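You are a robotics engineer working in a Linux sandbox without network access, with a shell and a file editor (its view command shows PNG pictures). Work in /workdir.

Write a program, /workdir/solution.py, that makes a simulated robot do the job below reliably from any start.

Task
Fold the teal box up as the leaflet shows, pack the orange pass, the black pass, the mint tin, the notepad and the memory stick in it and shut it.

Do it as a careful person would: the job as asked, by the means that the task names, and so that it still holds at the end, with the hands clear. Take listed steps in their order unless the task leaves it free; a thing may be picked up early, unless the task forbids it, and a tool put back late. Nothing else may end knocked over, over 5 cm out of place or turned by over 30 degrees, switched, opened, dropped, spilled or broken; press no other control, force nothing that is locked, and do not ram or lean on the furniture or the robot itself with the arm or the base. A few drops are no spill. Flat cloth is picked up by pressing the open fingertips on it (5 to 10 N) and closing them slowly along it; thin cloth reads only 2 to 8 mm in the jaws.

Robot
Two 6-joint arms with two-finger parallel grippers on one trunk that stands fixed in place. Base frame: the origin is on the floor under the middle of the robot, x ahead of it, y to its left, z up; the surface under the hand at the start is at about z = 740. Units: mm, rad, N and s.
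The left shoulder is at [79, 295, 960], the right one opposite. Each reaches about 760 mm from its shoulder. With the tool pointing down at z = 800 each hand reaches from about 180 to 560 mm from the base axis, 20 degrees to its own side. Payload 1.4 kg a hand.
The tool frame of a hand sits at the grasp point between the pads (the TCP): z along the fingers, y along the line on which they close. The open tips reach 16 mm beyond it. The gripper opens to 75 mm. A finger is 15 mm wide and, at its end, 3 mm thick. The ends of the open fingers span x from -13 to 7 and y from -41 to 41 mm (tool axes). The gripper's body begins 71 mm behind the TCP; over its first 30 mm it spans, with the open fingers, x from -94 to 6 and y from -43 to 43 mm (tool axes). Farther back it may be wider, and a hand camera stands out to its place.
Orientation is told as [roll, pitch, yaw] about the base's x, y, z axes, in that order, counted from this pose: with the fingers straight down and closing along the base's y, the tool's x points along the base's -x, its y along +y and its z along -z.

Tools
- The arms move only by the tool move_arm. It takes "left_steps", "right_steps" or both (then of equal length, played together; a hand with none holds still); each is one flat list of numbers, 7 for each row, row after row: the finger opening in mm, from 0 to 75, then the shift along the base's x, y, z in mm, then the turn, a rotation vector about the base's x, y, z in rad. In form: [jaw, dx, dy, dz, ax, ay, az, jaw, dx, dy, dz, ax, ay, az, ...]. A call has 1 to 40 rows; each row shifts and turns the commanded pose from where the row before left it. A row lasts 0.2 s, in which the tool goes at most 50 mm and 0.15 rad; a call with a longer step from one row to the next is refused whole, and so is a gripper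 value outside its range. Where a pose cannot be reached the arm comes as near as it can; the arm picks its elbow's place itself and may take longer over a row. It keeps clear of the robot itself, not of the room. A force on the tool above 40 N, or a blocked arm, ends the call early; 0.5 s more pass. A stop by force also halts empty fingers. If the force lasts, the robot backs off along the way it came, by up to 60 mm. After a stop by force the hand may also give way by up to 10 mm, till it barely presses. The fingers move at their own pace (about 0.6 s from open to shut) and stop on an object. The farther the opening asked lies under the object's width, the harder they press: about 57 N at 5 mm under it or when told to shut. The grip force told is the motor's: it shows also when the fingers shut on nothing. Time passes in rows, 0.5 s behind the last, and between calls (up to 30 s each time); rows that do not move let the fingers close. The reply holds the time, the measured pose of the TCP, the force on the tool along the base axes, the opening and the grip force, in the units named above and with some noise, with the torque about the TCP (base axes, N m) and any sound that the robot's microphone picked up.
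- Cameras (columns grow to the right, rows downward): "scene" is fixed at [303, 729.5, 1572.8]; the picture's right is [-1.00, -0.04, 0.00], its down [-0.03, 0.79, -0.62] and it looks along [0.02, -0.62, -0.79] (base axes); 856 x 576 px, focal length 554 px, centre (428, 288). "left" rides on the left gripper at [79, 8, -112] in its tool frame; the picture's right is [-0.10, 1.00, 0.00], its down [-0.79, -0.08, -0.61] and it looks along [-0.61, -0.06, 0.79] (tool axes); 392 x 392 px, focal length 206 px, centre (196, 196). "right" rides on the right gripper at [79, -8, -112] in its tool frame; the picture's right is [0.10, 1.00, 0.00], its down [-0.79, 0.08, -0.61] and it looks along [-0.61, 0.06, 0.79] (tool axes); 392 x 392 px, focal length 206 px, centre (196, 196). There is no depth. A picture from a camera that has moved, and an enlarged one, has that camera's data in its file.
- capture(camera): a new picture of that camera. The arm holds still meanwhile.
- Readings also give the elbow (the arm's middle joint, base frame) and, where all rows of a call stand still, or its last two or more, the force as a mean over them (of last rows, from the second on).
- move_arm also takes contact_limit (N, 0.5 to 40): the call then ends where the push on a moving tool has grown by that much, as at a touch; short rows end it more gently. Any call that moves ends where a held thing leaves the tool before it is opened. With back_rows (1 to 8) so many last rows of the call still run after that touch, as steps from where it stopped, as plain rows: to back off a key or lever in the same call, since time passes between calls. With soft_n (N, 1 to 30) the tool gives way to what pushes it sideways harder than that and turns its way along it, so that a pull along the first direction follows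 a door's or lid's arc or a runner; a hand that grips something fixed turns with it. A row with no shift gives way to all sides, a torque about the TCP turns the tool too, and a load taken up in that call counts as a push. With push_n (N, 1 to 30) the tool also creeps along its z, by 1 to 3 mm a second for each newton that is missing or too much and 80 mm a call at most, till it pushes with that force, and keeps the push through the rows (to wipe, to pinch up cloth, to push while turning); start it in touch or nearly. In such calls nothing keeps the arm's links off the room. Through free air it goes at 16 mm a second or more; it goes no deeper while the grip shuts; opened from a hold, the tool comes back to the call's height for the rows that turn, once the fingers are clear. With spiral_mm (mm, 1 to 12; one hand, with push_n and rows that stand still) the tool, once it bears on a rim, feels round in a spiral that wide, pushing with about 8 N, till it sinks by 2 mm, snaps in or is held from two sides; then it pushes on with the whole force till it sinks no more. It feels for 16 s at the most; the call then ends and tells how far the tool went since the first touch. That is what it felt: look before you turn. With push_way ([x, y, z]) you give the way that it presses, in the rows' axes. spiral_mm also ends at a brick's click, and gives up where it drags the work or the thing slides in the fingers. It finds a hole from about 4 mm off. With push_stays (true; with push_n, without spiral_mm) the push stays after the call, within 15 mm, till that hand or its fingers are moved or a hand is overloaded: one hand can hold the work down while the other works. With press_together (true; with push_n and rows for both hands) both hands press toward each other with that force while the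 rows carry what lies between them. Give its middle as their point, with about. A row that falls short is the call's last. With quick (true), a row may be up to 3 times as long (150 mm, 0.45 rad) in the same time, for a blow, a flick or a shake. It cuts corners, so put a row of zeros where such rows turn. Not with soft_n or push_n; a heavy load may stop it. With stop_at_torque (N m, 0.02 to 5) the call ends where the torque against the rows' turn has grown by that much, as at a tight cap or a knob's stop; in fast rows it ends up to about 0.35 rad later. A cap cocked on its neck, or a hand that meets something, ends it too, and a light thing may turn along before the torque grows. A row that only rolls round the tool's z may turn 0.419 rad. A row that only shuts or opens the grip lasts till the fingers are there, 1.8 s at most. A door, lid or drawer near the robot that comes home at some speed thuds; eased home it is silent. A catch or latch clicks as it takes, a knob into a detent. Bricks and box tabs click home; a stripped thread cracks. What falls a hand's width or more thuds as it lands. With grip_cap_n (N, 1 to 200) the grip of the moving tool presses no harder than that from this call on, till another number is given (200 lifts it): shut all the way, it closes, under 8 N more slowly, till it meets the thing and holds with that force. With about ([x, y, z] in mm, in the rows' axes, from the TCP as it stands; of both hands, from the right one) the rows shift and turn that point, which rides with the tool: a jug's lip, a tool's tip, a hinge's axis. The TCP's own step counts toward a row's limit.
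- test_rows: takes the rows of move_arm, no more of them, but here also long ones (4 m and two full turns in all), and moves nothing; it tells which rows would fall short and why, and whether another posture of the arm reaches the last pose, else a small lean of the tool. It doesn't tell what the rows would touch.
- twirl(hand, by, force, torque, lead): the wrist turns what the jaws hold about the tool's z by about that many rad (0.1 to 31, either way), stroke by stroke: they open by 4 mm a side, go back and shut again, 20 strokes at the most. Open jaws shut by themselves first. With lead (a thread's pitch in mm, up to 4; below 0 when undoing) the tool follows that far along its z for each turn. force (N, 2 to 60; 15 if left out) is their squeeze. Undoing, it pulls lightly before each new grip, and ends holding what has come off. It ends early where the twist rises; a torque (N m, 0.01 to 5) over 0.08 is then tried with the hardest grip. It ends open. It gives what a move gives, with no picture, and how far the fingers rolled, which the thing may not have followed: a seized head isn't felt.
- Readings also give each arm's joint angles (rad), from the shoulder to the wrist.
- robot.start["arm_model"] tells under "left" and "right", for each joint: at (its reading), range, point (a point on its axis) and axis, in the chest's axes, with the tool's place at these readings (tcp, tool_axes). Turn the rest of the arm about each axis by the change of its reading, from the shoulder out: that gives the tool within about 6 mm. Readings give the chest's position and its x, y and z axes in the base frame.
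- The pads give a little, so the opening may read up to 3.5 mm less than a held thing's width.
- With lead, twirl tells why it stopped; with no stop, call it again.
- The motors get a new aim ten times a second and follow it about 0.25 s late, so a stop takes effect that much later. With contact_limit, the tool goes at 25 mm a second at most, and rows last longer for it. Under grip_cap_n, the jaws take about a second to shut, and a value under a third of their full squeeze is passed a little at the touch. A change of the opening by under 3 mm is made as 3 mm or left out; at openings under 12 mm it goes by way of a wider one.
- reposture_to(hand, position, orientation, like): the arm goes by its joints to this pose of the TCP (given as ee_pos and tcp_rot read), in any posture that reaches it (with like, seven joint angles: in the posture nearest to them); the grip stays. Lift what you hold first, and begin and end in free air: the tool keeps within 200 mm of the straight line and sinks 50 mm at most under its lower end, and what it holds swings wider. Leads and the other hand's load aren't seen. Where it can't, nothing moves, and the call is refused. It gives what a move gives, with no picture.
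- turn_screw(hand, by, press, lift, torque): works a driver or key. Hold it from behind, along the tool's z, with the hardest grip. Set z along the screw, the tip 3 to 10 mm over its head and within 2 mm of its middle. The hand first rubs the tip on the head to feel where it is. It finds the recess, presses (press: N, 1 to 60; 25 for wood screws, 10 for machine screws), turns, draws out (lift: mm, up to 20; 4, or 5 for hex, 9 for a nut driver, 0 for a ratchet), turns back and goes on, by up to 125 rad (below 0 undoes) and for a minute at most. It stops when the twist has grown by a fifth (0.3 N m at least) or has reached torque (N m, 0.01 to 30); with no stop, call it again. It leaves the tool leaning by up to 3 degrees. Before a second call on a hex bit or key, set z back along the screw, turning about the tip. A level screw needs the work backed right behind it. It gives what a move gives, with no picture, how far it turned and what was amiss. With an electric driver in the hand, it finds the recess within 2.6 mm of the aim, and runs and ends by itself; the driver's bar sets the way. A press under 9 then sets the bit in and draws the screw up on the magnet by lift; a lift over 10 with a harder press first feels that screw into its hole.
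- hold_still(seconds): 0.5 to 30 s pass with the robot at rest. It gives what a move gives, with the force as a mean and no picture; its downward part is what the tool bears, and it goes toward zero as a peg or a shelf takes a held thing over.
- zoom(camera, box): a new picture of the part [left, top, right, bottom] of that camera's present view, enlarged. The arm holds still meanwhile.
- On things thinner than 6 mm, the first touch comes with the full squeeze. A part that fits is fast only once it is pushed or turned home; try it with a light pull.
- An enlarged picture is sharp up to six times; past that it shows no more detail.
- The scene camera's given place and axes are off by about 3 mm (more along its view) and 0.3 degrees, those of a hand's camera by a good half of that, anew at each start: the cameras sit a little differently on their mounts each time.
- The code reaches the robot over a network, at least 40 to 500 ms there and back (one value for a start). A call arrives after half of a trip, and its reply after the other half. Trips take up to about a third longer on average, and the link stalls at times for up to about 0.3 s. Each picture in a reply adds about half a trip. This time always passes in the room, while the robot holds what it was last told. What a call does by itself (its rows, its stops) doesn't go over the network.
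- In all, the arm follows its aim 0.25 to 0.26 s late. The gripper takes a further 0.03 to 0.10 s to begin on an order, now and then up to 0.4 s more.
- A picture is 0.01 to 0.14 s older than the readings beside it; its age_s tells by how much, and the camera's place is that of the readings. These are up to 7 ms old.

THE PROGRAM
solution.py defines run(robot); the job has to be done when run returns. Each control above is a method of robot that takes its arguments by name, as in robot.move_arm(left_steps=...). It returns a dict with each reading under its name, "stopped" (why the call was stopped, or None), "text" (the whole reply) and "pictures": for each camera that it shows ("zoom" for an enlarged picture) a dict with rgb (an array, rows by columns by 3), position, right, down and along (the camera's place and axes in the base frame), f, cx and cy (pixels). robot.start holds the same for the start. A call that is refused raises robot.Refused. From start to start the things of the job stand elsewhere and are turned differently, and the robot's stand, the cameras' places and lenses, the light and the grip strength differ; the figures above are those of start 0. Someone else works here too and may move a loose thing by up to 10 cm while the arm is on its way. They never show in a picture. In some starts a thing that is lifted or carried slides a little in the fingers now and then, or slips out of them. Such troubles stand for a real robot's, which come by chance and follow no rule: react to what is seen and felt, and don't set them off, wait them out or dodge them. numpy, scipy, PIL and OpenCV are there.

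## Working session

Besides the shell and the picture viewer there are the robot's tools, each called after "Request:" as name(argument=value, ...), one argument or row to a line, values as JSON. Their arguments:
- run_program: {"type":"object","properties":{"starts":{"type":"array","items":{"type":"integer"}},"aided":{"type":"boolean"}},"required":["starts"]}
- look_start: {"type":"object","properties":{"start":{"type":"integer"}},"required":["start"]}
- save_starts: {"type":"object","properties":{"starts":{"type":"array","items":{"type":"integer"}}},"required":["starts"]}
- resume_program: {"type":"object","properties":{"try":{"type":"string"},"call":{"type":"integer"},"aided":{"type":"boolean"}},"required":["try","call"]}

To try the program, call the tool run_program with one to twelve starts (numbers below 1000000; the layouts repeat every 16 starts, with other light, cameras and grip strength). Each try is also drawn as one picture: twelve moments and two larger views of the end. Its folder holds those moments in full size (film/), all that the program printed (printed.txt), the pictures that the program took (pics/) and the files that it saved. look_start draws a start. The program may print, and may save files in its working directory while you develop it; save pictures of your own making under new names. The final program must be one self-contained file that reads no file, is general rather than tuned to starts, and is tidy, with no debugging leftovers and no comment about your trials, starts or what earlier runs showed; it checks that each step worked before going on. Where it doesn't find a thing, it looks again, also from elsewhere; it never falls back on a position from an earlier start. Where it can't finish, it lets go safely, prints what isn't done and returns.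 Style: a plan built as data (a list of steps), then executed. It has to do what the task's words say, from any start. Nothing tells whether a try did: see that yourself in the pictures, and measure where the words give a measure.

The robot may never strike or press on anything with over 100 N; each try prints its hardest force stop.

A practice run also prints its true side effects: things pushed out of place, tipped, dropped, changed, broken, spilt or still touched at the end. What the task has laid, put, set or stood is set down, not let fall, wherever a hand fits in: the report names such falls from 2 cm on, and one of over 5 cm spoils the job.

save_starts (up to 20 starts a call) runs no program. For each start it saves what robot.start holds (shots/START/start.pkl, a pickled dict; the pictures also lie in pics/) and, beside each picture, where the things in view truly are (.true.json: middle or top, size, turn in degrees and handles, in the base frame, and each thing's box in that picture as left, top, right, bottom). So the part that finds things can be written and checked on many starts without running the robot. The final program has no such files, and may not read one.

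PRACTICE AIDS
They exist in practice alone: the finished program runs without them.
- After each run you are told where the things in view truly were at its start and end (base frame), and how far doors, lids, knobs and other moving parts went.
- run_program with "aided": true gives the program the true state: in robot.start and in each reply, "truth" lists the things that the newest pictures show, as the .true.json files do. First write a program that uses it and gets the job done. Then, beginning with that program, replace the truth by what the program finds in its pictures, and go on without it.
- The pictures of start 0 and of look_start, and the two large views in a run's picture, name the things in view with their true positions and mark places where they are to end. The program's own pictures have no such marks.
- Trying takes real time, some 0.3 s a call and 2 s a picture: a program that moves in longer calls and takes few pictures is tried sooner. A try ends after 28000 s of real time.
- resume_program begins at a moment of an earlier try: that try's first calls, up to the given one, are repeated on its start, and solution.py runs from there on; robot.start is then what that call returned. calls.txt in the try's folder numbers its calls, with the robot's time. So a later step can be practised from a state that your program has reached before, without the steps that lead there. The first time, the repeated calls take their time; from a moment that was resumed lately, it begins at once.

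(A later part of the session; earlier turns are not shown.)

```bash
cd /workdir/dev_old; cat folds.py; cat exp_070_tuck.py
```

```text
# ---------------------------------------------------------------- folding

CHAINS = {"front wall": ("front wall", "wall top", "inner wall"), "back wall": ("back wall", "lid")}


def standing(point, r):
    """The pose in which the closed fingers stand on a point."""
    return at(point + UP * (16 * r[2, 2] - (FINGER_EDGES @ r[2]).min()), r)


def tiptoe(point, r):
    """The pose in which the lowest edge of the closed fingers stands on a point."""
    heights = FINGER_EDGES @ r[2]
    return at(point, r, np.average(FINGER_EDGES, 0, np.exp(2 * (heights.min() - heights))))


def top_holds(hands, state, press=20, yaws=range(0, 360, 45), leans=(0, 14, 26)):
    """Ways to hold the box down by the top of its front wall."""
    strokes, crease = [], state.creases["front wall"]
    for yaw, lean, along in grid(yaws, leans, (-55, 0, 55)):
        point = Point(tiptoe(put(crease, (-3.6, along, 55.5)), leaning(crease, yaw, -lean, 0)), -press * UP, 8, state)
        strokes.append(Stroke(None, 0, CHAINS["front wall"], lean / 300, come=[point.hover(100), point.clear(9 * UP), point.clear(FREE, 3)], press=[point],
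                              leave=[point.clear(FREE, 8), point.clear(9 * UP), point.hover(100)]))
        strokes[-1].tag = (yaw, lean, along)
    return for_both(strokes)


def holds(hands, name, spots, states, push, drag=0.0):
    """Ways to press on a flat panel with the closed fingertips while the box goes through some states."""
    strokes = []
    for (hand, arm), (x, y, dislike) in grid(hands.arm.items(), spots):
        places = np.array([put(state.poses[name], (x, y, CARD / 2)) for state in states])
        ways = [FREE] + [unit(step) for step in np.diff(places, axis=0)]
        for yaw, (lean, toward) in grid((-90, -45, 0, 45, 90), [(0, 0)] + list(grid((18, 34), (-70, -25, 25, 70)))):
            press = [Point(standing(p, tool(bearing(arm, p) + yaw, lean, bearing(arm, p) + toward)), push + drag * way, 8, state, way)
                     for p, way, state in zip(places, ways, states)]
            first, last = press[0], press[-1]
            strokes.append(Stroke(hand, 0, [name], dislike + lean / 400, come=[first.hover(), first.clear(9 * UP), first.clear(FREE, 3)],
                                  press=press, leave=[last.clear(FREE, 8), last.clear(9 * UP), last.hover()]))
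            strokes[-1].tag = (x, y, yaw, lean, toward)
    return strokes


def pin_spots(name, load, place):
    """Spots on a flat panel from which a press holds it against a lifting load at a place (the panel's axes)."""
    low, high = BOUNDS[NAMES.index(name), :, :2]
    spots = []
    for spot in grid(*[np.linspace(a + 30, b - 30, 4) for a, b in zip(low, high)]):
        centre = (24 * vec(*spot) - load * place[:2]) / (24 - load)
        margin = min((centre - low).min(), (high - centre).min())
        if margin > 10:
            spots.append((*spot, max(0, 35 - margin) / 150))
    return spots


def for_both(strokes):
    both = [copy.copy(s) for s in strokes for _ in HANDS]
    for s, hand in zip(both, itertools.cycle(HANDS)):
        s.hand = hand
    return both


def leaning(crease, yaw, out, along):
    """The tool turned by yaw in a level crease's axes, its fingers swung outward and along the crease (degrees)."""
    return crease[:3, :3] @ rot((0, -np.radians(out), 0)) @ rot((np.radians(along), 0, 0)) @ tool(yaw)


def take_hold(hands, work, hold):
    hands.arrive({s.hand: s.poses[0] for s in (hold, work)}, {s.hand: s.jaw for s in (hold, work)})
    peek(hands)
    hands.follow(hold.hand, hold.come[1:] + (hold.press if hold.jaw else hold.press[:1]), grip_cap_n=20 if hold.jaw else 200)
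    hands.follow(work.hand, work.come[1:])


def let_go(hands, work, hold):
    hands.relax(work.hand, work.leave)
    hands.relax(hold.hand, hold.leave)


class Straddle:
    """Open fingers over a short panel: one stands on its parent, back from the crease, the other moves the panel."""

    def __init__(self, box, name, yaw, lean, along):
        self.box, self.name, self.yaw, self.lean, self.along = box, name, yaw, lean, along
        self.names = (name, "inner wall") if name == "wall top" else (name,)
        self.length = sum(LENGTH[name] for name in self.names)
        self.back = min(9, 63 - self.length)

    def angle(self):
        return sum(self.box.angles[name] for name in self.names)

    def point(self, back, swing, width, angle=None, press=22.0, thrust=0.0, squeeze=0.0, rock=0.0):
        crease = self.box.creases[self.name]
        r = leaning(crease, self.yaw, swing, self.lean + rock)
        heel = vec(-np.clip(20 * r[2, 0] * np.cos(np.radians(swing)), -6, 6), -np.sign(r[:, 1] @ crease[:3, 0]) * (width / 2 + 3), 16)
        state = self.box if angle is None else self.box.folded(dict.fromkeys(self.names, angle / len(self.names)))
        return Point(at(put(crease, (-back - 3, self.along, CARD / 2)), r, heel), -press * UP - thrust * crease[:3, 0], 8,
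                     state, None, width - squeeze)

    def land(self, back, width):
        first = self.point(back, -3.5, width)
        return [first.clear(8 * UP), first.clear(FREE, 3), first]

    def pry(self, back, width, rest):
        """Lifts the panel by the grip of one pad on its edge."""
        return [self.point(back, swing, width, rest + swing + 6, thrust=3, squeeze=7) for swing in np.linspace(-3, 29, 7)]

    def rocking(self, back, width):
        """Lets the gripped edge walk up the pad."""
        return [self.point(back, -2, width, thrust=2, squeeze=10, rock=rock) for rock in (4, 8, 8, 0, -8, -8, 0, 8, 8, 0, -8, -8, 0, 0)]

    def over(self, back, angle):
        """The point at which the moving finger has pushed the panel past upright to an angle."""
        a = np.radians(angle)
        arc = np.degrees(np.arctan2(0.65 * back * np.sin(a) - CARD * np.cos(a), back + 0.65 * back * np.cos(a)))
        swing = min(angle - 90, 30, arc if angle > 130 else 90)
        width = (CARD / 2 * (1 + np.cos(a)) + back * np.sin(a)) / np.sin(a - np.radians(swing))
        return self.point(back, swing, width, angle, squeeze=2)

    def release(self, back, swing, width, jaw):
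        opening = [self.point(back, swing, w, press=16) for w in np.linspace(width, jaw, int(max(jaw - width, 0)) // 9 + 2)[1:]]
        return opening + opening[-1:] + [opening[-1].clear(FREE, 8), opening[-1].clear(8 * UP)]


def fold_strokes(box, name, peak):
    strokes = []
    for yaw, lean, along in grid((-90, 90), (-12, 0, 12), (-40, 0, 40) if name != "wall top" else (-15, 0, 15)):
        hand = Straddle(box, name, yaw, lean, along)
        jaw = min(hand.length + 22, 75)
        land = hand.land(hand.back, jaw)
        turn = [hand.pry(hand.back, jaw - 13, 0)[-1], hand.over(12, 120)]
        turn += [hand.over(44, 125), hand.over(44, peak)] if peak > 120 else []
        strokes.append(Stroke(None, jaw, [PANELS[name][0], *hand.names], abs(lean) / 30 + abs(along) / 1000,
                              come=[land[0].hover(), land[0], land[2]], turn=turn, leave=[hand.point(12, 5, 75, 70).hover(80)]))
        strokes[-1].straddle, strokes[-1].tag = hand, (yaw, lean, along)
    return for_both(strokes)


def fold(hands, name, peak, enough):
    """Folds a short panel with one hand, in a few strokes."""
    work = hands.choose(fold_strokes(hands.room.box, name, peak))
    hand, arm, fingers = work.hand, hands.arm[work.hand], work.straddle
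    def rep(what):
        t = inv(fingers.box.creases[name]) @ arm.now()
        s = np.sign(t[0, 1])
        say(what, *[tangle(n) for n in fingers.names], 'w', arm.width, 'G', hands.body.reply[hand+'_grip_force'], 'a', np.degrees(np.arctan2(t[0, 2], -t[2, 2])).round(), 'in', put(t, (0, -s * arm.width / 2, 16)).round(),
            'F', arm.force.round(), tstate()[5:17],tstate()[26:30])

    hands.alone(work)
    peek(hands, hand)
    for _ in range(6):
        rest = fingers.angle()
        span = fingers.length * np.cos(np.radians(rest))
        if rest < 52:
            back = min(63 - span, 9 if rest < 5 else 14)
            jaw = min(back + span + 13, 75)
            grip = fingers.point(back, -3.5, span + back, thrust=3, squeeze=8)
            hands.follow(hand, fingers.land(back, jaw) + [grip] * 4, grip_cap_n=15)
            rep('grip')
            for _ in range(4 if rest > 5 else 0):
                before = arm.width
                if before < back + 0.78 * fingers.length:
                    break
                hands.follow(hand, fingers.rocking(back, before))
                rep('rock')
            if arm.width < back + 0.78 * fingers.length:
                hands.follow(hand, [fingers.point(back, -2, width, thrust=2, squeeze=5) for width in np.arange(arm.width, back + 3, -4)])
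                rep('shut')
            hands.follow(hand, fingers.pry(back, arm.width, rest))
            rep('pry')
            hands.follow(hand, fingers.release(back, 29, arm.width, jaw))
        else:
            back = min(46, 66 - span)
            over = [fingers.over(back, angle) for angle in np.arange(peak, 89, -6)]
            closing = [fingers.point(back, 0, width, squeeze=1) for width in np.arange(70, back + 2, -5)]
            hands.follow(hand, fingers.land(back, 75) + closing + over[::-1] + over[:1] * 2, grip_cap_n=18)
            rep('over')
            hands.follow(hand, over[1::2] + fingers.release(back, 0, back + 2, 75))
        from_truth(hands, False); fingers.box = hands.room.box
        say('rest', fingers.angle())
        if fingers.angle() > enough:
            break
    hands.follow(hand, [Point(arm.goal).hover(90)])


def floor_holds(hands, states, press=14):
    return holds(hands, "floor", pin_spots("floor", 0, FREE), states, -press * UP)


def wall_holds(box, name, press=6):
    """Ways to hold a side wall between the jaws."""
    strokes = []
    for yaw, tilt, along in grid((-90, 90), (-32, -16, 0, 16, 32), (-70, -50, 50, 70) if "side" in name else (-25, 0, 25)):
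        r = leaning(box.creases[name], yaw, box.angles[name] - 90, tilt)
        grip = Point(at(put(box.poses[name], (26, along, 0)), r), box=box, pace=10)
        strokes.append(Stroke(None, 26, CHAINS.get(name, [name]), abs(tilt) / 400, come=[grip.hover(80), grip, grip], leave=[grip._replace(jaw=26)] * 4 + [grip.hover(80)],
                              press=[grip._replace(jaw=1)] * 6 + [grip._replace(jaw=1, push=-press * UP)]))
        strokes[-1].tag = (yaw, tilt, along)
    return for_both(strokes)


def carrying(state, name, corner, r, along, thrust):
    """The point at which a fingertip, leaning on the crease of a corner, carries a panel by friction."""
    plate = state.poses[name]
    spot = put(state.poses[corner], (0, along, 0)) + 4 * plate[:3, 0] - 2.5 * UP
    spot[2] = max(spot[2], TABLE + 0.5)
    return Point(standing(spot, r), plate[:3, 2] * moment(state.folded({name: 0}), name, state.angles[name]) / LENGTH[name]
                 - thrust * plate[:3, 0], 7, state)


def raise_front(hands, peak):
    """Leans a fingertip on the front wall's top, carries it up, and pushes it upright."""
    box = hands.room.box
    crease, strokes = box.creases["front wall"], []
    start = max(box.angles["front wall"], 0)
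    for yaw, tilt, along in grid((-90, 90), (-18, 0, 18), (-25, 0, 25)):
        r = leaning(crease, yaw, -30, tilt)
        lift = [carrying(box.folded({"front wall": angle}), "front wall", "inner wall", r, along, 9) for angle in np.r_[start, np.arange(start, 45, 10)]]
        push = pushing(box.folded({"front wall": 55}), "front wall", peak, r, (42, along), 4)
        first, last = lift[0].clear(32 * crease[:3, 0]), push[0].clear(28 * crease[:3, 0])._replace(box=sprung(box, push[-1].box))
        strokes.append(Stroke(None, 0, CHAINS["front wall"], abs(tilt) / 100, come=[first.hover(), first.clear(8 * UP), first.clear(FREE, 3)],
                              push=lift + push, leave=[push[1].clear(FREE), last, last.clear(30 * crease[:3, 0] + 70 * UP)]))
        strokes[-1].tag = (yaw, tilt, along)
    work, hold = hands.choose(for_both(strokes), floor_holds(hands, [box, push[-1].box]))
    take_hold(hands, work, hold)
    for p in work.push[:-1]:
        hands.follow(work.hand, [p]); report(hands, "front wall", work.hand)
    hands.trace(work.hand, work.push[-1], 2)
    hands.body.take(hands.body.robot.hold_still(seconds=8))
    report(hands, "front wall", work.hand)
    let_go(hands, work, hold)


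def roll_over(hands):
    """Rolls the inner wall over the ears with one finger while the other backs the front wall, and pinches it home."""
    box = hands.room.box
    crease, strokes = box.creases["front wall"], []
    outward = crease[:3, 0]
    front, bend = box.angles["front wall"], box.angles["wall top"] + box.angles["inner wall"]
    # the front wall's angle, the bend of its top, the spot on the inner wall, the tool's lean, the other finger's gap
    steps = [(front, bend, 22, 25, 70), ((front + 80) / 2, (bend + 80) / 2, 22, 25, 70), (80, 80, 22, 25, 70), (80, 100, 22, 25, 45),
             (87, 100, 22, 22, 4), (89, 118, 28, 15, 2), (90, 135, 33, 8, 2), (90, 148, 40, 2, 1), (90, 153, 46, 0, 0)]
    for yaw, along in grid((-90, 90), (45,)):
        points = []
        side = np.sign(leaning(crease, yaw, 0, 0)[:, 0] @ crease[:3, 1])
        for front, bend, spot, lean, slack in steps:
            state = box.folded({"front wall": front, "wall top": bend / 2, "inner wall": bend / 2})
            r = leaning(crease, yaw, -lean, 0)
            normal = state.poses["inner wall"][:3, 2]
            tip = put(state.poses["inner wall"], (spot, side * along, -CARD / 2))
            edge = 3 * np.clip((110 - bend) / 40, 0, 1)
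            width = np.clip(((crease[:3, 3] - tip) @ outward + CARD / 2 + slack) / np.cos(np.radians(lean)), 9, 75)
            heel = vec(-np.clip(20 * r[2, 0], -6, 6), -np.sign(r[:, 1] @ outward) * (width / 2 + edge), 16)
            force = 5 * (bend > 80) * (normal if slack > 10 else normal * (0, 0, 1))
            points.append(Point(at(tip, r, heel), force, 5, state, normal, width))
        home = Point(at(put(crease, (-3.4, side * along, 10)), r, (0, 0, 16)), pace=3, box=state.folded({"wall top": 90, "inner wall": 90}), jaw=6.5)
        first, last = points[0].clear(14 * outward), home._replace(jaw=30)
        strokes.append(Stroke(None, 75, (*CHAINS["front wall"], "left front ear", "right front ear"), 0, come=[first.hover(125), first], roll=points, pinch=[home],
                              leave=[last] * 4 + [last.hover(90)]))
        strokes[-1].tag = (yaw, side, along); strokes[-1].side = side; strokes[-1].yaw = yaw; strokes[-1].along = along
    work, hold = hands.choose(for_both(strokes), floor_holds(hands, [box, box]))
    take_hold(hands, work, hold)
    def rep(*a): report(hands, "front wall", work.hand, 'w', hands.arm[work.hand].width, 'M', hands.body.reply[work.hand + '_moment'], hands.body.heard, *a)
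    hands.follow(work.hand, work.roll, grip_cap_n=20); rep()
    hands.body.heard = ""
    hands.follow(work.hand, work.pinch * 6, grip_cap_n=36); rep()
    checkpoint(f'{SPY.n}', (hands, SPY.scene))
    home = work.pinch[0]
    hands.follow(work.hand, [home._replace(jaw=12)] * 2 + [home] * 4, grip_cap_n=14); rep()
    for tilt in (8, 14, 18, 21, 24, 27, 30, 33, 36):
        r = leaning(crease, work.yaw, 0, work.side * tilt)
        hands.follow(work.hand, [home._replace(pose=at(put(crease, (-3.4, work.side * work.along, 12)), r), push=-UP * tilt / 3)]); rep(tilt, r[2].round(2))
        snap(hands.body, put(box.frame, (0, -90, 60)), 130)
        if hands.body.heard.count("click") > 1:
            break
    hands.follow(work.hand, [work.pinch[0]._replace(pace=8)])
    let_go(hands, work, hold)
    hands.room.box = work.pinch[0].box


def pushing(box, name, peak, r, spot, count=8):
    """The points at which the closed fingers push a panel round, at a spot of it."""
    points = []
    for angle in np.r_[np.linspace(box.angles[name], peak - 8, count), peak]:
        state = box.folded({name: angle})
        way = state.poses[name][:3, 2]
        force = moment(box, name, angle) / spot[0] + ("side" in name) * np.interp(angle, (135, 150), (0, 11))
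        points.append(Point(touching(state, name, r, put(state.poses[name], (*spot, 0)), -way), force * way, 6, state, way))
    return points


def push_strokes(box, name, peak):
    """Ways to push an ear or a raised side round."""
    if "ear" in name:
        options = [(box.frame[:3, :3] @ tool(yaw, *lean), (40, np.sign(box.poses[name][2, 1]) * 4), lean[0] / 150, (yaw, *lean))
                   for yaw, lean in grid(range(0, 360, 45), [(0, 0)] + list(grid((18,), range(0, 360, 45))))]
    else:
        options = [(leaning(box.creases[name], yaw, -lean, tilt), (40, along), abs(tilt) / 150 + abs(lean - 10) / 150, (yaw, lean, tilt, along))
                   for yaw, lean, tilt, along in grid((-90, -60, 60, 90), (-10, 0, 10, 20), (-18, 0, 18), (-45, 0, 45))]
    strokes = []
    for r, spot, dislike, tag in options:
        push = pushing(box, name, peak, r, spot)
        after = sprung(box, push[-1].box)
        back = pushing(after.folded({name: after.angles[name] - 10}), name, peak, r, spot, 3)[2::-1]
        back = [point.clear(FREE, 10) for point in back]
        first, last = (point.clear(-14 * unit(point.way * (1, 1, 0))) for point in (push[0], back[-1]))
        strokes.append(Stroke(None, 0, [name], dislike, come=[first.hover(85), first], push=push, leave=back + [last, last.hover(85)]))
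        strokes[-1].tag = tag
    return for_both(strokes)


def push(hands, name, peak, seconds=0):
    box = hands.room.box
    if "ear" in name:
        held = box.folded({PANELS[name][0]: 85})
        work, hold = hands.choose(push_strokes(held, name, peak), wall_holds(held, PANELS[name][0]))
    else:
        work, hold = hands.choose(push_strokes(box, name, peak), floor_holds(hands, [box, box.folded({name: peak})]))
    take_hold(hands, work, hold)
    hands.follow(work.hand, work.push[:-2])
    hands.trace(work.hand, work.push[-2])
    hands.trace(work.hand, work.push[-1], 1)
    report(hands, name, work.hand)
    if seconds:
        hands.body.take(hands.body.robot.hold_still(seconds=seconds))
        report(hands, name, work.hand, tangle(PANELS[name][0]), hands.arm[hold.hand].width)
    let_go(hands, work, hold)
    hands.room.box = box.folded({name: rest_after(peak)})


def slide(hands, frame):
    """Slides the box to another place with one hand pressed on its floor and the other on its lid."""
    box = hands.room.box
    middle = pose((0, 110, 0))
    states = [box] + [Box(step @ inv(middle), box.angles) for step in between(box.frame @ middle, frame @ middle, 40, 0.2, 2)]
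    pair = hands.choose(holds(hands, "floor", list(grid((-30, 30), (-40, 20), [0])), states, -8 * UP, 4),
                        holds(hands, "lid", list(grid((60, 120), (-30, 30), [0])), states, -8 * UP, 4), together=True)
    hands.arrive({s.hand: s.poses[0] for s in pair}, dict.fromkeys(HANDS, 0))
    hands.must(hands.body.move({s.hand: s.come[1:] + s.press[:1] for s in pair}))
    hands.must(hands.body.move({s.hand: s.press[1:] for s in pair}))
    hands.must(hands.body.move({s.hand: s.leave for s in pair}))
    hands.room.box = states[-1]


def lid_point(box, r, along, back, lid, down=28):
    """The point at which the closed fingers hold the lid in a state, their tips some way under its end."""
    state = box.folded({"back wall": back, "lid": lid})
    plate = state.poses["lid"]
    normal = plate[:3, 2]
    if back + lid < 90:
        tip, way = put(plate, (LENGTH["lid"], along, 0)) - down * UP, state.frame[:3, 1]
    else:
        tip, way = put(plate, (LENGTH["lid"] - down, along, 0)), -normal
    return Point(touching(state, "lid", r, tip, way), normal, 10, state, normal)


def raise_back(hands):
    """Takes the lid by a wing and draws it up, and the back wall with it."""
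    box, strokes = hands.room.box, []
    crease = box.creases["back wall"]
    for wing, last in grid(("left lid wing", "right lid wing"), (12, 24)):
        def point(back, lid, pull):
            state = box.folded({"back wall": back, "lid": lid})
            r = leaning(crease, 180, np.interp(back + lid, (0, 80), (-15, last)), 0)
            spot = put(state.poses[wing], (30, 8 if "left" in wing else -8, 0))
            return Point(at(spot, r, (0, 0, 6)), state.poses["lid"][:3, :3] @ (pull, 0, 2 * (pull > 0)), 8, state, None, 1)
        start = point(box.angles["back wall"], box.angles["lid"], 0)
        first, end = start._replace(jaw=28), point(30, 0, 0)
        lift = [point(back, 0, 2) for back in (15, 30, 45, 60, 75)]
        away = end._replace(jaw=28)
        strokes.append(Stroke(None, 28, [wing], (24 - last) / 100, come=[first.clear(-60 * first.pose[:3, 2]), first], grip=[start] * 5, lift=lift,
                              lower=[point(60, 0, 0), point(45, 0, 0), end], leave=[away] * 4 + [away.clear(-70 * away.pose[:3, 2])]))
        strokes[-1].tag = (wing[0] == "l", last)
    work, hold = hands.choose(for_both(strokes), holds(hands, "floor", list(grid((-60, 0, 60), (-35, 0), [0])), [box, lift[-1].box], -20 * UP))
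    take_hold(hands, work, hold)
    hands.follow(work.hand, work.grip, grip_cap_n=20)
    for p in work.lift + work.lower:
        hands.follow(work.hand, [p]); snap(hands.body, put(box.frame, (0, 60, 80)), 200); say(lstate(), 'lag', hands.lag(work.hand).round(), 'F', hands.arm[work.hand].force.round(), hands.arm[work.hand].width)
    let_go(hands, work, hold)
    hands.room.box = end.box


def shoehorn(box, yaw, lean, along, jaw, press=12):
    """The point at which one fingertip stands on the front wall and the other leads the flap past its inner edge."""
    crease = box.creases["front wall"]
    r = leaning(crease, yaw, -lean, 0)
    heel = vec(0, np.sign(r[:, 1] @ crease[:3, 0]) * (jaw / 2 + 3), 16)
    return Point(at(put(crease, (-3.0, along, 55.5)), r, heel), -press * UP, 8, box, None, jaw)


def lid_test(hands):
    box = hands.room.box
    crease = box.creases["back wall"]
    r = leaning(crease, -90, -32, 0)
    swing = [lid_point(box, r, 0, *step) for step in ((box.angles["back wall"], box.angles["lid"], 22), (30, 0, 26), (50, 7, 32), (70, 10, 38), (88, 12, 42), (90, 28, 42), (88, 45, 42), (88, 58, 42), (88, 64, 46), (89, 69, 50), (89, 73, 52), (89, 76, 52), (89, 79, 52))]
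    first = swing[0].clear(20 * crease[:3, 0])
    horn = shoehorn(box, 90, 30, 0, 6)
    hands.arrive({"left": first.clear(30 * crease[:3, 0] + 90 * UP).pose, "right": horn.hover(100).pose}, {"left": 0, "right": 6})
    hands.follow("right", [horn.clear(9 * UP), horn.clear(FREE, 3), horn])
    hands.follow("left", [first])
    def rep(*a):
        peek(hands, "right"); say(lstate(), 'lag', hands.lag("left").round(), hands.lag("right").round(), 'F', hands.arm["left"].force.round(), hands.body.heard, *a)
    hands.follow("left", swing[:7]); rep()
    checkpoint(f'{SPY.n}', (hands, SPY.scene))
    for point in swing[7:]:
        hands.follow("left", [point._replace(pace=5)]); rep()
    checkpoint(f'{SPY.n}', (hands, SPY.scene))
    out = -crease[:3, 0]
    hands.follow("right", [horn.clear(2 * UP), horn.clear(6 * UP + 12 * out, 5), horn.clear(40 * UP + 60 * out)]); rep()
    shut = [lid_point(box, r, 0, 90, lid, 52)._replace(pace=5) for lid in (84, 88, 91)]
    for point in shut + [shut[-1]._replace(push=-f * UP) for f in (5, 10, 18)]:
        hands.follow("left", [point]); rep()
    checkpoint(f'{SPY.n}', (hands, SPY.scene))
    hands.body.take(hands.body.robot.hold_still(seconds=10))
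    for up in (0, 10, 25, 60):
        hands.follow("left", [point.clear(up * UP)]); rep(up)
    hands.body.take(hands.body.robot.hold_still(seconds=10)); from_truth(hands)

def attempt(hands,f,*a):
    for k in range(2):
        try:
            f(hands,*a); break
        except Trouble as e:
            say('TROUBLE',e)
            hands.retreat()
            from_truth(hands)
    else: raise Trouble('gave up')
    from_truth(hands); checkpoint(f'{SPY.n}',(hands,SPY.scene))

def load(robot,ck,n=None):
    hands,v=begin(robot,ck); SPY.scene=v; hands.body.robot=SPY
    if n:
        SPY.n=n; hands.body.take(SPY.hold_still(seconds=.5))
        for h,a in hands.arm.items(): a.jaw=a.width; hands.body.anchor(h)
    return hands

def main(robot):
    hands=load(robot,'069_start0/ck_431.pkl')
    box=hands.room.box; crease=box.creases['back wall']; front=box.creases['front wall']
    r=leaning(crease,-90,-32,0); rr=leaning(front,90,-48,0)
    def rep(*a):
        peek(hands,'right'); say(lstate(), 'lag', hands.lag('left').round(), hands.lag('right').round(), 'F', hands.arm['left'].force.round(), hands.body.heard,*a)
    L=lambda lid,d=48: lid_point(box,r,0,90,lid,d)._replace(pace=5)
    R=lambda v,z,f=0,pace=4: Point(at(put(box.frame,(0,v,z)),rr),f*box.frame[:3,1],pace,jaw=0)
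    hands.follow('left',[L(58)]); rep()
    horn=shoehorn(box,90,30,0,6)
    hands.follow('right',[horn.clear(3*UP),R(-105,72,0,10),R(-105,84,0,10)]); rep()
    hands.follow('left',[L(71)]); rep()
    checkpoint(f'{SPY.n}', (hands, SPY.scene))
    hands.follow('right',[R(-77,83,2)]); rep()
    hands.must(hands.body.move({'left':[L(76)._replace(pace=3)],'right':[R(-79,70,2,3.5)]})); rep()
    hands.must(hands.body.move({'left':[L(80)._replace(pace=3)],'right':[R(-80,63,2,3)]})); rep()
    hands.follow('right',[R(-100,68),R(-150,100,0,15)]); rep()
    checkpoint(f'{SPY.n}', (hands, SPY.scene))
    for point in [L(86),L(91)]+[L(91)._replace(push=-f*UP) for f in (5,10,16)]:
        hands.follow('left',[point]); rep()
    checkpoint(f'{SPY.n}', (hands, SPY.scene))
    hands.body.take(hands.body.robot.hold_still(seconds=10))
    for up in (0,10,25,60):
        hands.follow('left',[point.clear(up*UP)]); rep(up)
    hands.body.take(hands.body.robot.hold_still(seconds=10)); rep(); from_truth(hands)
```

```bash
cd /workdir/dev; cat cal.py harness.py exp.py maps.py lay.py build.sh vt.py; cat ../dev_old/exp.py; python lay.py
```

```text
PARK = {"left": pose((260, 470, 990), tool(0)), "right": pose((260, -470, 990), tool(0))}

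def survey_poses(arm, frame, count=9):
    """Varied poses from which the hand's camera sees much of the blank's outline."""
    marks = put(frame, outline_marks(20)[0])
    mount = vec(79, 8 * arm.side, -112)
    rng = np.random.default_rng(1)
    options = []
    while len(options) < 60:
        r = tool(-arm.side * 45 + rng.uniform(-75, 75), rng.uniform(0, 30), rng.uniform(0, 360))
        target = put(frame, (rng.uniform(-100, 100), rng.uniform(-150, 250), 0))
        eye = target - r @ vec(-0.3, 0, 0.95) * rng.uniform(210, 330)
        goal = pose(eye - r @ mount, r)
        d = (marks - eye) @ r
        seen = (np.abs(d[:, 1]) < 0.8 * d[:, 2]) & (d[:, 0] < 0.08 * d[:, 2]) & (d[:, 0] > -0.65 * d[:, 2])
        if (goal[2, 3] > 830 and 220 < goal[0, 3] < frame[0, 3] + 50 and arm.side * goal[1, 3] > -170
                and seen.sum() > 22 and arm.reach(goal) > 0.3):
            options.append(goal)
    apart = lambda a, b: np.linalg.norm(gap(a, b) * (1, 1, 1, 250, 250, 250))
    chosen = [max(options, key=lambda p: p[2, 3] + 300 * -p[2, 2])]
    while len(chosen) < count:
        chosen.append(max(options, key=lambda p: min(apart(p, c) for c in chosen)))
    tour = [chosen.pop(0)]
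    while chosen:
        tour.append(chosen.pop(int(np.argmin([apart(tour[-1], p) for p in chosen]))))
    return tour

def calibrate(body, frame):
    for hand, arm in body.arm.items():
        shots = []
        for goal in survey_poses(arm, frame):
            body.go(hand, goal)
            view = body.look(hand)
            edges = match_outline(view, frame)
            if edges:
                shots.append((view, edges))
                if len(shots) in (1, 3):
                    fit_arm(arm, shots, frame)
        misfit = fit_arm(arm, shots, frame)
        while misfit.max() > 0.9 and len(shots) > 4:
            say('drop', misfit)
            shots.pop(misfit.argmax())
            misfit = fit_arm(arm, shots, frame)
        say(hand, misfit, (arm.errors - Arm.USUAL) / Arm.SPREAD)
        body.go(hand, PARK[hand])

def bearing(arm, p):
    return np.degrees(np.arctan2(p[1] - 300 * arm.side, p[0] - 60))

import pickle, os, sys, time, traceback
np.set_printoptions(precision=1, suppress=True, linewidth=220)
SHORT={'left side':'Ls','right side':'Rs','left front ear':'Lf','right front ear':'Rf','left back ear':'Lb','right back ear':'Rb','front wall':'F','wall top':'T','inner wall':'I','back wall':'B','lid':'Lid','left lid wing':'Lw','right lid wing':'Rw','lid flap':'Fl'}
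class Spy:
    """dev wrapper: counts calls, logs"""
    def __init__(self, robot, n=0):
        self.r=robot; self.n=n; self.start=robot.start; self.Refused=robot.Refused; self.truth=robot.start.get('truth'); self.log=[]
    def __getattr__(self, name):
        def call(**kw):
            self.n+=1
            r=getattr(self.r,name)(**kw)
            self.truth=r.get('truth',self.truth)
            self.log.append((self.n,name,kw,{k:v for k,v in r.items() if k!='pictures'}))
            for k,p in r.get('pictures',{}).items():
                cv2.imwrite(f'm_{self.n}_{k}.jpg',np.asarray(p['rgb'])[...,::-1]); self.last=p
            return r
        return call
    def __getstate__(self): return {}
    def __setstate__(self,s): pass
SPY=None
LOG=None
def say(*a):
    print(f'[{SPY.n}]',*a,file=LOG,flush=True)
def tstate():
    if not SPY.truth: return ''
    T={t['name']:t for t in SPY.truth}; b=T.get('teal box')
    return (f"box {b['centre']} y{b['yaw']:.0f} t{b['tilt']} " if b else '')+' '.join(f"{s}{T['teal box '+n]['now']:.0f}" for n,s in SHORT.items() if 'teal box '+n in T)
import types
def _mod():
    m=types.ModuleType('solmod'); sys.modules['solmod']=m
    for n,c in list(globals().items()):
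        if isinstance(c,type) and c.__module__ in ('<run_path>','solution','solmod','__main__'): c.__module__='solmod'; setattr(m,n,c)
def checkpoint(name,state):
    pickle.dump((SPY.n,state),open(f'ck_{name}.pkl','wb')); say('CHECKPOINT',name)
def begin(robot,resume=None):
    global SPY,LOG
    LOG=open('log.txt','w'); _mod()
    SPY=Spy(robot)
    if resume:
        SPY.n,state=pickle.load(open('/workdir/runs/'+resume,'rb'))
        return state
def snap(body,centre,size=170):
    c=SPY.scene; d=np.asarray(centre)-c.pose[:3,3]; x,y=c.project(np.asarray(centre,float)); s=size*c.f/(d@c.pose[:3,2])
    return body.look('scene',[float(v) for v in (max(0,x-1.45*s),max(0,y-s),min(856,x+1.45*s),min(576,y+s))])
def true_flat(truth):
    LOCAL={'teal box':(0,0),'teal box lid flap':(0,317.7),'teal box lid':(0,144.5),'teal box right lid wing':(102,231.2),'teal box left lid wing':(-102,231.2),'teal box left side':(-106.6,0),'teal box right side':(106.6,0),'teal box left back ear':(-133.8,88.3),'teal box right back ear':(133.8,88.3),'teal box left front ear':(-133.8,-88.3),'teal box right front ear':(133.8,-88.3),'teal box back wall':(0,91.7),'teal box front wall':(0,-91.7),'teal box wall top':(0,-145),'teal box inner wall':(0,-151.7)}
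    T={t['name']:t for t in truth}
    ok=[n for n in T if n in LOCAL and abs(T[n].get('pivot',T[n].get('centre'))[2]-741.5)<1.6]
    if len(ok)<3: return flat_pose(*T['teal box']['centre'][:2],np.radians(T['teal box']['yaw']))
    A=np.array([LOCAL[n] for n in ok]); B=np.array([T[n].get('pivot',T[n].get('centre'))[:2] for n in ok])
    a,b=A-A.mean(0),B-B.mean(0)
    yaw=np.arctan2((a[:,0]*b[:,1]-a[:,1]*b[:,0]).sum(),(a*b).sum())
    return flat_pose(*(B.mean(0)-rot((0,0,yaw))[:2,:2]@A.mean(0)),yaw)
def run(robot):
    try:
        main(robot)
    except Exception:
        LOG.write(''.join(traceback.format_exc().splitlines(True)[-6:])); print('EXC')
    finally:
        pickle.dump(SPY.log,open('calls.pkl','wb')); pickle.dump(VIEWS,open('views.pkl','wb')); LOG.close()
def tangle(name):
    T={t['name']:t for t in SPY.truth}
    return T.get('teal box '+name,{}).get('now')
def report(hands,name,hand,*more):
    a=hands.arm[hand]
    say(*[f'{SHORT[n]}={tangle(n)}' for n in CHAINS.get(name,[name])],'tip',put(inv(hands.room.box.frame)@a.now(),TIP).round(),'lag',hands.lag(hand).round(),'trim',np.linalg.norm(a.trim[:3]).round(),'F',a.force.round(),*more)
def from_truth(hands,look=True):
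    if look: peek(hands); keep(hands,'scene',snap(hands.body,put(hands.room.box.frame,(0,60,20)),230))
    T={t['name']:t for t in SPY.truth}
    ang={n:T['teal box '+n]['now'] for n in NAMES if 'teal box '+n in T}
    box=hands.room.box.folded(ang); local=Box(np.eye(4),box.angles)
    A=[local.creases[n][:2,3] for n in ang]; B=[T['teal box '+n]['pivot'][:2] for n in ang]
    if 'teal box' in T: A.append((0,0)); B.append(T['teal box']['centre'][:2])
    A,B=np.array(A),np.array(B); frame=box.frame
    if len(A)>2:
        a,b=A-A.mean(0),B-B.mean(0)
        yaw=np.arctan2((a[:,0]*b[:,1]-a[:,1]*b[:,0]).sum(),(a*b).sum())
        frame=flat_pose(*(B.mean(0)-rot((0,0,yaw))[:2,:2]@A.mean(0)),yaw)
    if 'teal box lid' in T and 'teal box back wall' not in T:
        box=box.folded({'back wall':np.degrees(np.arcsin(np.clip((T['teal box lid']['pivot'][2]-741.5)/52.8,-1,1)))})
    hands.room.box=Box(frame,box.angles); say('TRUTH',tstate()) if look else None

VIEWS=[]
def keep(hands,camera,view):
    VIEWS.append(dict(n=SPY.n,camera=camera,picture=SPY.last,pose=view.pose,truth=SPY.truth,frame=hands.room.box.frame,angles=hands.room.box.angles,
                      arms={h:(a.now(),a.width) for h,a in hands.arm.items()},errors={h:a.errors for h,a in hands.arm.items()}))
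def peek(hands,*cams):
    for c in cams or HANDS:
        keep(hands,c,hands.body.look(c))
def lstate():
    T={t['name']:t for t in SPY.truth}; b=T.get('teal box'); l=T.get('teal box lid')
    return (f"{b['centre']} y{b['yaw']:.0f} t{b['tilt']} " if b else '')+(f"B~{np.degrees(np.arcsin(np.clip((l['pivot'][2]-741.5)/52.8,-1,1))):.0f} " if l else '')+' '.join(f"{SHORT[n]}{T['teal box '+n]['now']:.0f}" for n in ('back wall','lid','left lid wing','right lid wing','lid flap','wall top') if 'teal box '+n in T)

def attempt(hands,f,*a):
    for k in range(2):
        try:
            f(hands,*a); break
        except Trouble as e:
            say('TROUBLE',e)
            hands.retreat()
            from_truth(hands)
    else: raise Trouble('gave up')
    from_truth(hands); checkpoint(f'{SPY.n}',(hands,SPY.scene))

def load(robot,ck,n=None):
    hands,v=begin(robot,ck); SPY.scene=v; hands.body.robot=SPY
    if n:
        SPY.n=n; hands.body.take(SPY.hold_still(seconds=.5))
        for h,a in hands.arm.items(): a.jaw=a.width; hands.body.anchor(h)
    return hands

def main(robot):
    hands=load(robot,'069_start0/ck_431.pkl')
    box=hands.room.box; crease=box.creases['back wall']; front=box.creases['front wall']
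    r=leaning(crease,-90,-32,0); rr=leaning(front,90,-48,0)
    def rep(*a):
        peek(hands,'right'); say(lstate(), 'lag', hands.lag('left').round(), hands.lag('right').round(), 'F', hands.arm['left'].force.round(), hands.body.heard,*a)
    L=lambda lid,d=48: lid_point(box,r,0,90,lid,d)._replace(pace=5)
    R=lambda v,z,f=0,pace=4: Point(at(put(box.frame,(0,v,z)),rr),f*box.frame[:3,1],pace,jaw=0)
    hands.follow('left',[L(58)]); rep()
    horn=shoehorn(box,90,30,0,6)
    hands.follow('right',[horn.clear(3*UP),R(-105,72,0,10),R(-105,84,0,10)]); rep()
    hands.follow('left',[L(71)]); rep()
    checkpoint(f'{SPY.n}', (hands, SPY.scene))
    hands.follow('right',[R(-77,83,2)]); rep()
    hands.must(hands.body.move({'left':[L(76)._replace(pace=3)],'right':[R(-79,70,2,3.5)]})); rep()
    hands.must(hands.body.move({'left':[L(80)._replace(pace=3)],'right':[R(-80,63,2,3)]})); rep()
    hands.follow('right',[R(-100,68),R(-150,100,0,15)]); rep()
    checkpoint(f'{SPY.n}', (hands, SPY.scene))
    for point in [L(86),L(91)]+[L(91)._replace(push=-f*UP) for f in (5,10,16)]:
        hands.follow('left',[point]); rep()
    checkpoint(f'{SPY.n}', (hands, SPY.scene))
    hands.body.take(hands.body.robot.hold_still(seconds=10))
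    for up in (0,10,25,60):
        hands.follow('left',[point.clear(up*UP)]); rep(up)
    hands.body.take(hands.body.robot.hold_still(seconds=10)); rep(); from_truth(hands)
from load import *
S=lambda **k: Box(HOME,{n:k[s] for n,s in SHORT.items() if s in k})
sides=dict(Ls=92,Rs=92,Lf=-30,Rf=-30,Lb=-30,Rb=-30); ears=dict(Ls=85,Rs=85,Lf=85,Rf=85,Lb=90,Rb=90); tray=ears|dict(F=90,T=80,I=100,Ls=90,Rs=90,Lf=90,Rf=90); lid=tray|dict(Lw=87,Rw=87,Fl=87)
OPS={'foldRs':lambda:fold_ways(S(),'right side',130),'pushRs':lambda:push_ways(S(Rs=62),'right side',155),'Rf':lambda:push_ways(S(**sides),'right front ear',142),'Rb':lambda:push_ways(S(**sides),'right back ear',156),'Rw':lambda:fold_ways(S(**ears),'right lid wing',165),
'foldLs':lambda:fold_ways(S(),'left side',130),'pushLs':lambda:push_ways(S(Ls=62),'left side',155),'Lf':lambda:push_ways(S(**sides),'left front ear',142),'Lb':lambda:push_ways(S(**sides),'left back ear',156),'Lw':lambda:fold_ways(S(**ears),'left lid wing',165),
'T':lambda:fold_ways(S(**ears),'wall top',110),'F':lambda:raise_front_ways(S(**ears,T=31,I=32)),'roll':lambda:roll_ways(S(**ears,F=48,T=31,I=32)),'Fl':lambda:fold_ways(S(**tray,Lw=87,Rw=87),'lid flap',165),'B':lambda:raise_back_ways(S(**lid)),'shut':lambda:shut_ways(S(**lid,B=14,Lid=-3))}
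class R: start=pickle.load(open('../shots/0/start.pkl','rb'))
h=Hands(Body(R),Room(Box(HOME)))
X=np.arange(320,521,25); Y=np.arange(-180,101,40); A=(-24,-12,0,12,24)
if __name__=='__main__':
  for name in sys.argv[1].split(','):
    t=time.time(); w,ho=OPS[name](); t1=time.time()
    M=np.array([[[h.best(w,ho,flat_pose(x,y,np.radians(a))@inv(HOME))[0] for y in Y] for x in X] for a in A]); np.save(f'/tmp/map_{name}.npy',M)
    print(name,len(w),ho and len(ho),'%.1f %.2f'%(t1-t,(time.time()-t1)/M.size),flush=True)
from load import *
import json,glob
def truth(n):
    T={}
    for f in glob.glob(f'/workdir/shots/{n}/pics/*.true.json'):
        d=json.load(open(f))
        for t in (d if isinstance(d,list) else d['things']): T[t['name']]=t
    return T
if __name__=='__main__':
    ims=[]
    for n in range(16):
        T=truth(n); im=np.full((300,420,3),255,np.uint8); P=lambda p:np.c_[210-np.array(p)[...,1].ravel()/3.2,295-np.array(p)[...,0].ravel()/3.2].round().astype(np.int32)
        b=T['teal box']; fr=flat_pose(*b['centre'][:2],np.radians(b['yaw']))
        cv2.fillPoly(im,[P(put(fr,np.c_[OUTLINE,0*OUTLINE[:,0]]))],(0,170,170))
        for k,t in T.items():
            if 'size' in t and len(t['size'])==3:
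                f=flat_pose(*t['centre'][:2],np.radians(t['yaw'])); s=np.array(t['size'])/2
                cv2.polylines(im,[P(put(f,[(s[0]*a,s[1]*c,0) for a,c in((1,1),(1,-1),(-1,-1),(-1,1))]))],True,(200,0,0))
                if k!='teal box': cv2.putText(im,k[:3],P([t['centre']])[0]-(10,0),0,.35,(0,0,0))
        for s in(1,-1): cv2.circle(im,P([(60,300*s)])[0],int(520/3.2),(150,150,255))
        for x in (200,400,600): cv2.line(im,*P([(x,-660),(x,660)]),(220,220,220))
        cv2.putText(im,f"{n} {b['centre'][:2]} {b['yaw']}",(3,12),0,.45,(0,0,255)); ims.append(im)
        print(n,[k for k in T if not k.startswith('teal')and k not in('orange pass','black pass','mint tin','notepad','memory stick')], T.get('welcome box leaflet',{}).get('centre'))
    sheet(ims,'/tmp/a.png',4)
cd /workdir/dev; cat geo.py arms.py box.py room.py moves.py eyes.py ways.py harness.py cal.py exp.py > ../solution.py; python3 -m py_compile ../solution.py
from load import *
def true_box(vs):
    T={t['name']:t for v in vs for t in v['truth']}; v=vs[-1]
    ang={n:T['teal box '+n]['now'] for n in NAMES if 'teal box '+n in T}
    box=Box(v['frame'],v['angles']|ang); local=Box(np.eye(4),box.angles)
    A=[local.creases[n][:2,3] for n in ang]; B=[T['teal box '+n]['pivot'][:2] for n in ang]
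    if 'teal box' in T: A.append((0,0)); B.append(T['teal box']['centre'][:2])
    A,B=np.array(A),np.array(B); a,b=A-A.mean(0),B-B.mean(0)
    yaw=np.arctan2((a[:,0]*b[:,1]-a[:,1]*b[:,0]).sum(),(a*b).sum())
    return Box(flat_pose(*(B.mean(0)-rot((0,0,yaw))[:2,:2]@A.mean(0)),yaw),box.angles),ang
n,(h,_)=pickle.load(open('/workdir/runs/053_start0/ck_317.pkl','rb'))
SC=[1,np.eye(4)]
def mkview(v):
    w=View(v['picture']); w.pose=v['pose']
    prepare(w,[balls(h.arm[k],*v['arms'][k])[0] for k in HANDS])
    if v['camera']=='scene': w.pivot=w.pose[:3,3].copy(); w.spread=vec(3,3,3,.005,.005,.005)*SC[0]; w.pose=SC[1]@w.pose
    else: w.spread=vec(1.5,1.5,1.5,.007,.007,.007); w.pivot=put(v['arms'][v['camera']][0],TIP)
    return w
def groups(run):
    V=pickle.load(open(glob.glob(f'../runs/{run}*')[0]+'/views.pkl','rb')); G=[]
    for v in V:
        if G and v['n']==G[-1][-1]['n']+1: G[-1].append(v)
        else: G.append([v])
    return G
def draw(box,w,c):
    cam=pose(c[:3])@turn(w.pivot,c[3:],1)@w.pose; e=Edges(box,w,cam); marks,points,px,nn,wanted=e.match(3)
    im=np.clip(w.rgb*1.2,0,255).astype('u1'); im[...,2]=np.where(w.hidden>0,np.minimum(im[...,2].astype(int)+70,255),im[...,2])
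    for k in wanted:
        if k not in marks: cv2.circle(im,e.px[k].round().astype(int),2,(255,0,0),-1)
    for p in px: cv2.circle(im,p.round().astype(int),1,(255,255,0),-1)
    return cv2.resize(im,(im.shape[1]*392//im.shape[0],392),interpolation=cv2.INTER_AREA)[:,:392] if im.shape[0]==392 else cv2.resize(im,(582,392),interpolation=cv2.INTER_AREA)[:,95:487]
cs=[]
for g in groups('053'):
    if g[-1]['camera']=='scene':
        tb,_=true_box(g); w=mkview(g[-1]); cs.append(fit(tb,tb,np.r_[.1,.1,.02,[2]*14],[w])[2][0])
c=np.median(cs,0); SC[:]=[.15,pose(c[:3])@turn(w.pivot,c[3:],1)]
if __name__=='__main__':
    rng=np.random.default_rng(0); ims=[]
    for run in sys.argv[1].split(','):
      prev=None
      for g in groups(run):
        tb,ang=true_box(g); t=time.time(); views=[mkview(v) for v in g]
        ex=varied(tb,np.r_[rng.normal(0,8,2),rng.normal(0,2.5),np.zeros(14)])
        prev=prev or tb.angles; ch=[k for k in ang if abs(ang[k]-prev[k])>8]
        ex=ex.folded(prev); prev=prev|ang
        sp=np.r_[20,20,6,[60 if k in ch else 1.5 if abs(ex.angles[k])<3 else 4 for k in NAMES[1:]]]
        s=search(ex,views,{k:(-45 if 'ear' in k else 0,105) for k in ch}); t1=time.time()
        b,sd,cams,so,fo=fit(s,ex,sp,views)
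        print(g[0]['n'],''.join(v['camera'][0] for v in g),'%.1f %.1f'%(t1-t,time.time()-t1),f'{fo.sum()}/{so.sum()}',gap(tb.frame,b.frame)[[0,1,5]]*(1,1,57),*[c[:3] for c,v in zip(cams,g) if v['camera']!='scene'],
              *[f'{SHORT[k]}{ang[k]:.0f}:{b.angles[k]-ang[k]:+.0f}({sd[2+NAMES.index(k)]:.0f})' for k in ang if k in ch or abs(b.angles[k]-ang[k])>3])
        if len(sys.argv)>2 and str(g[0]['n']) in sys.argv[2].split(','): ims+=[draw(b,w,c) for w,c in zip(views,cams)]
    if ims: sheet(ims,'/tmp/a.png',3)

def attempt(hands,f,*a):
    for k in range(2):
        try:
            f(hands,*a); break
        except Trouble as e:
            say('TROUBLE',e)
            hands.retreat()
            from_truth(hands)
    else: raise Trouble('gave up')
    from_truth(hands); checkpoint(f'{SPY.n}',(hands,SPY.scene))

def load(robot,ck,n=None):
    hands,v=begin(robot,ck); SPY.scene=v; hands.body.robot=SPY
    if n:
        SPY.n=n; hands.body.take(SPY.hold_still(seconds=.5))
        for h,a in hands.arm.items(): a.jaw=a.width; hands.body.anchor(h)
    return hands

def main(robot):
    hands=load(robot,'043_start0/ck_208.pkl')
    body=hands.body
    I={'orange pass':(271,-389,-129),'black pass':(449,-418,164),'mint tin':(298,353,-4),'notepad':(403,476,-64),'memory stick':(384,349,103)}
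    hands.arrive(PARK)
    def rep(h,name,*a):
        peek(hands,h); T={t['name']:t for t in SPY.truth}.get(name,{})
        say(name,*a,'w',hands.arm[h].width,'G',body.reply[h+'_grip_force'],'lag',hands.lag(h).round(),T.get('centre'),T.get('yaw'),T.get('tilt'))
    def grip(h,name,turn,off,z,jaw,cap=10):
        x,y,yaw=I[name]; f=flat_pose(x,y,np.radians(yaw))
        r=max([tool(yaw+turn),tool(yaw+turn+180)],key=lambda r:posture(hands.arm[h],at(put(f,(0,0,0)),r))[1])
        p=Point(at(put(f,(*off,z)),r),pace=6,jaw=jaw)
        hands.arrive({h:p.hover(70).pose@pose((-45,0,0))},{h:jaw}); peek(hands,h)
        hands.follow(h,[p.hover(40),p]); rep(h,name,'down')
        body.go(h,*[p._replace(jaw=0)]*7,grip_cap_n=cap); rep(h,name,'shut')
        body.go(h,p._replace(jaw=0).shifted(18*UP)); rep(h,name,'up')
        body.go(h,p._replace(jaw=0),*[p]*5,p.hover(70)); rep(h,name,'left')
    grip('right','orange pass',90,(0,0),3,75)
    grip('right','orange pass',90,(0,24),2,75)
    grip('right','black pass',0,(0,0),9,45)
    grip('left','mint tin',0,(0,0),4,70)
    grip('left','notepad',0,(0,0),4,65)
    grip('left','memory stick',0,(0,0),4,60)
    hands.arrive({'left':pose((420,60,960),tool(-20,10,0))}); peek(hands,'left'); say([t for t in SPY.truth if 'leaf' in t['name']])
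0 [] None
1 ['green lanyard head'] None
2 ['green lanyard head', 'long lanyard rest'] None
3 [] None
4 [] None
5 [] None
6 ['green lanyard head', 'long lanyard rest'] None
7 ['green lanyard head'] None
8 [] None
9 [] None
10 [] None
11 [] None
12 [] None
13 [] None
14 [] None
15 [] None
```

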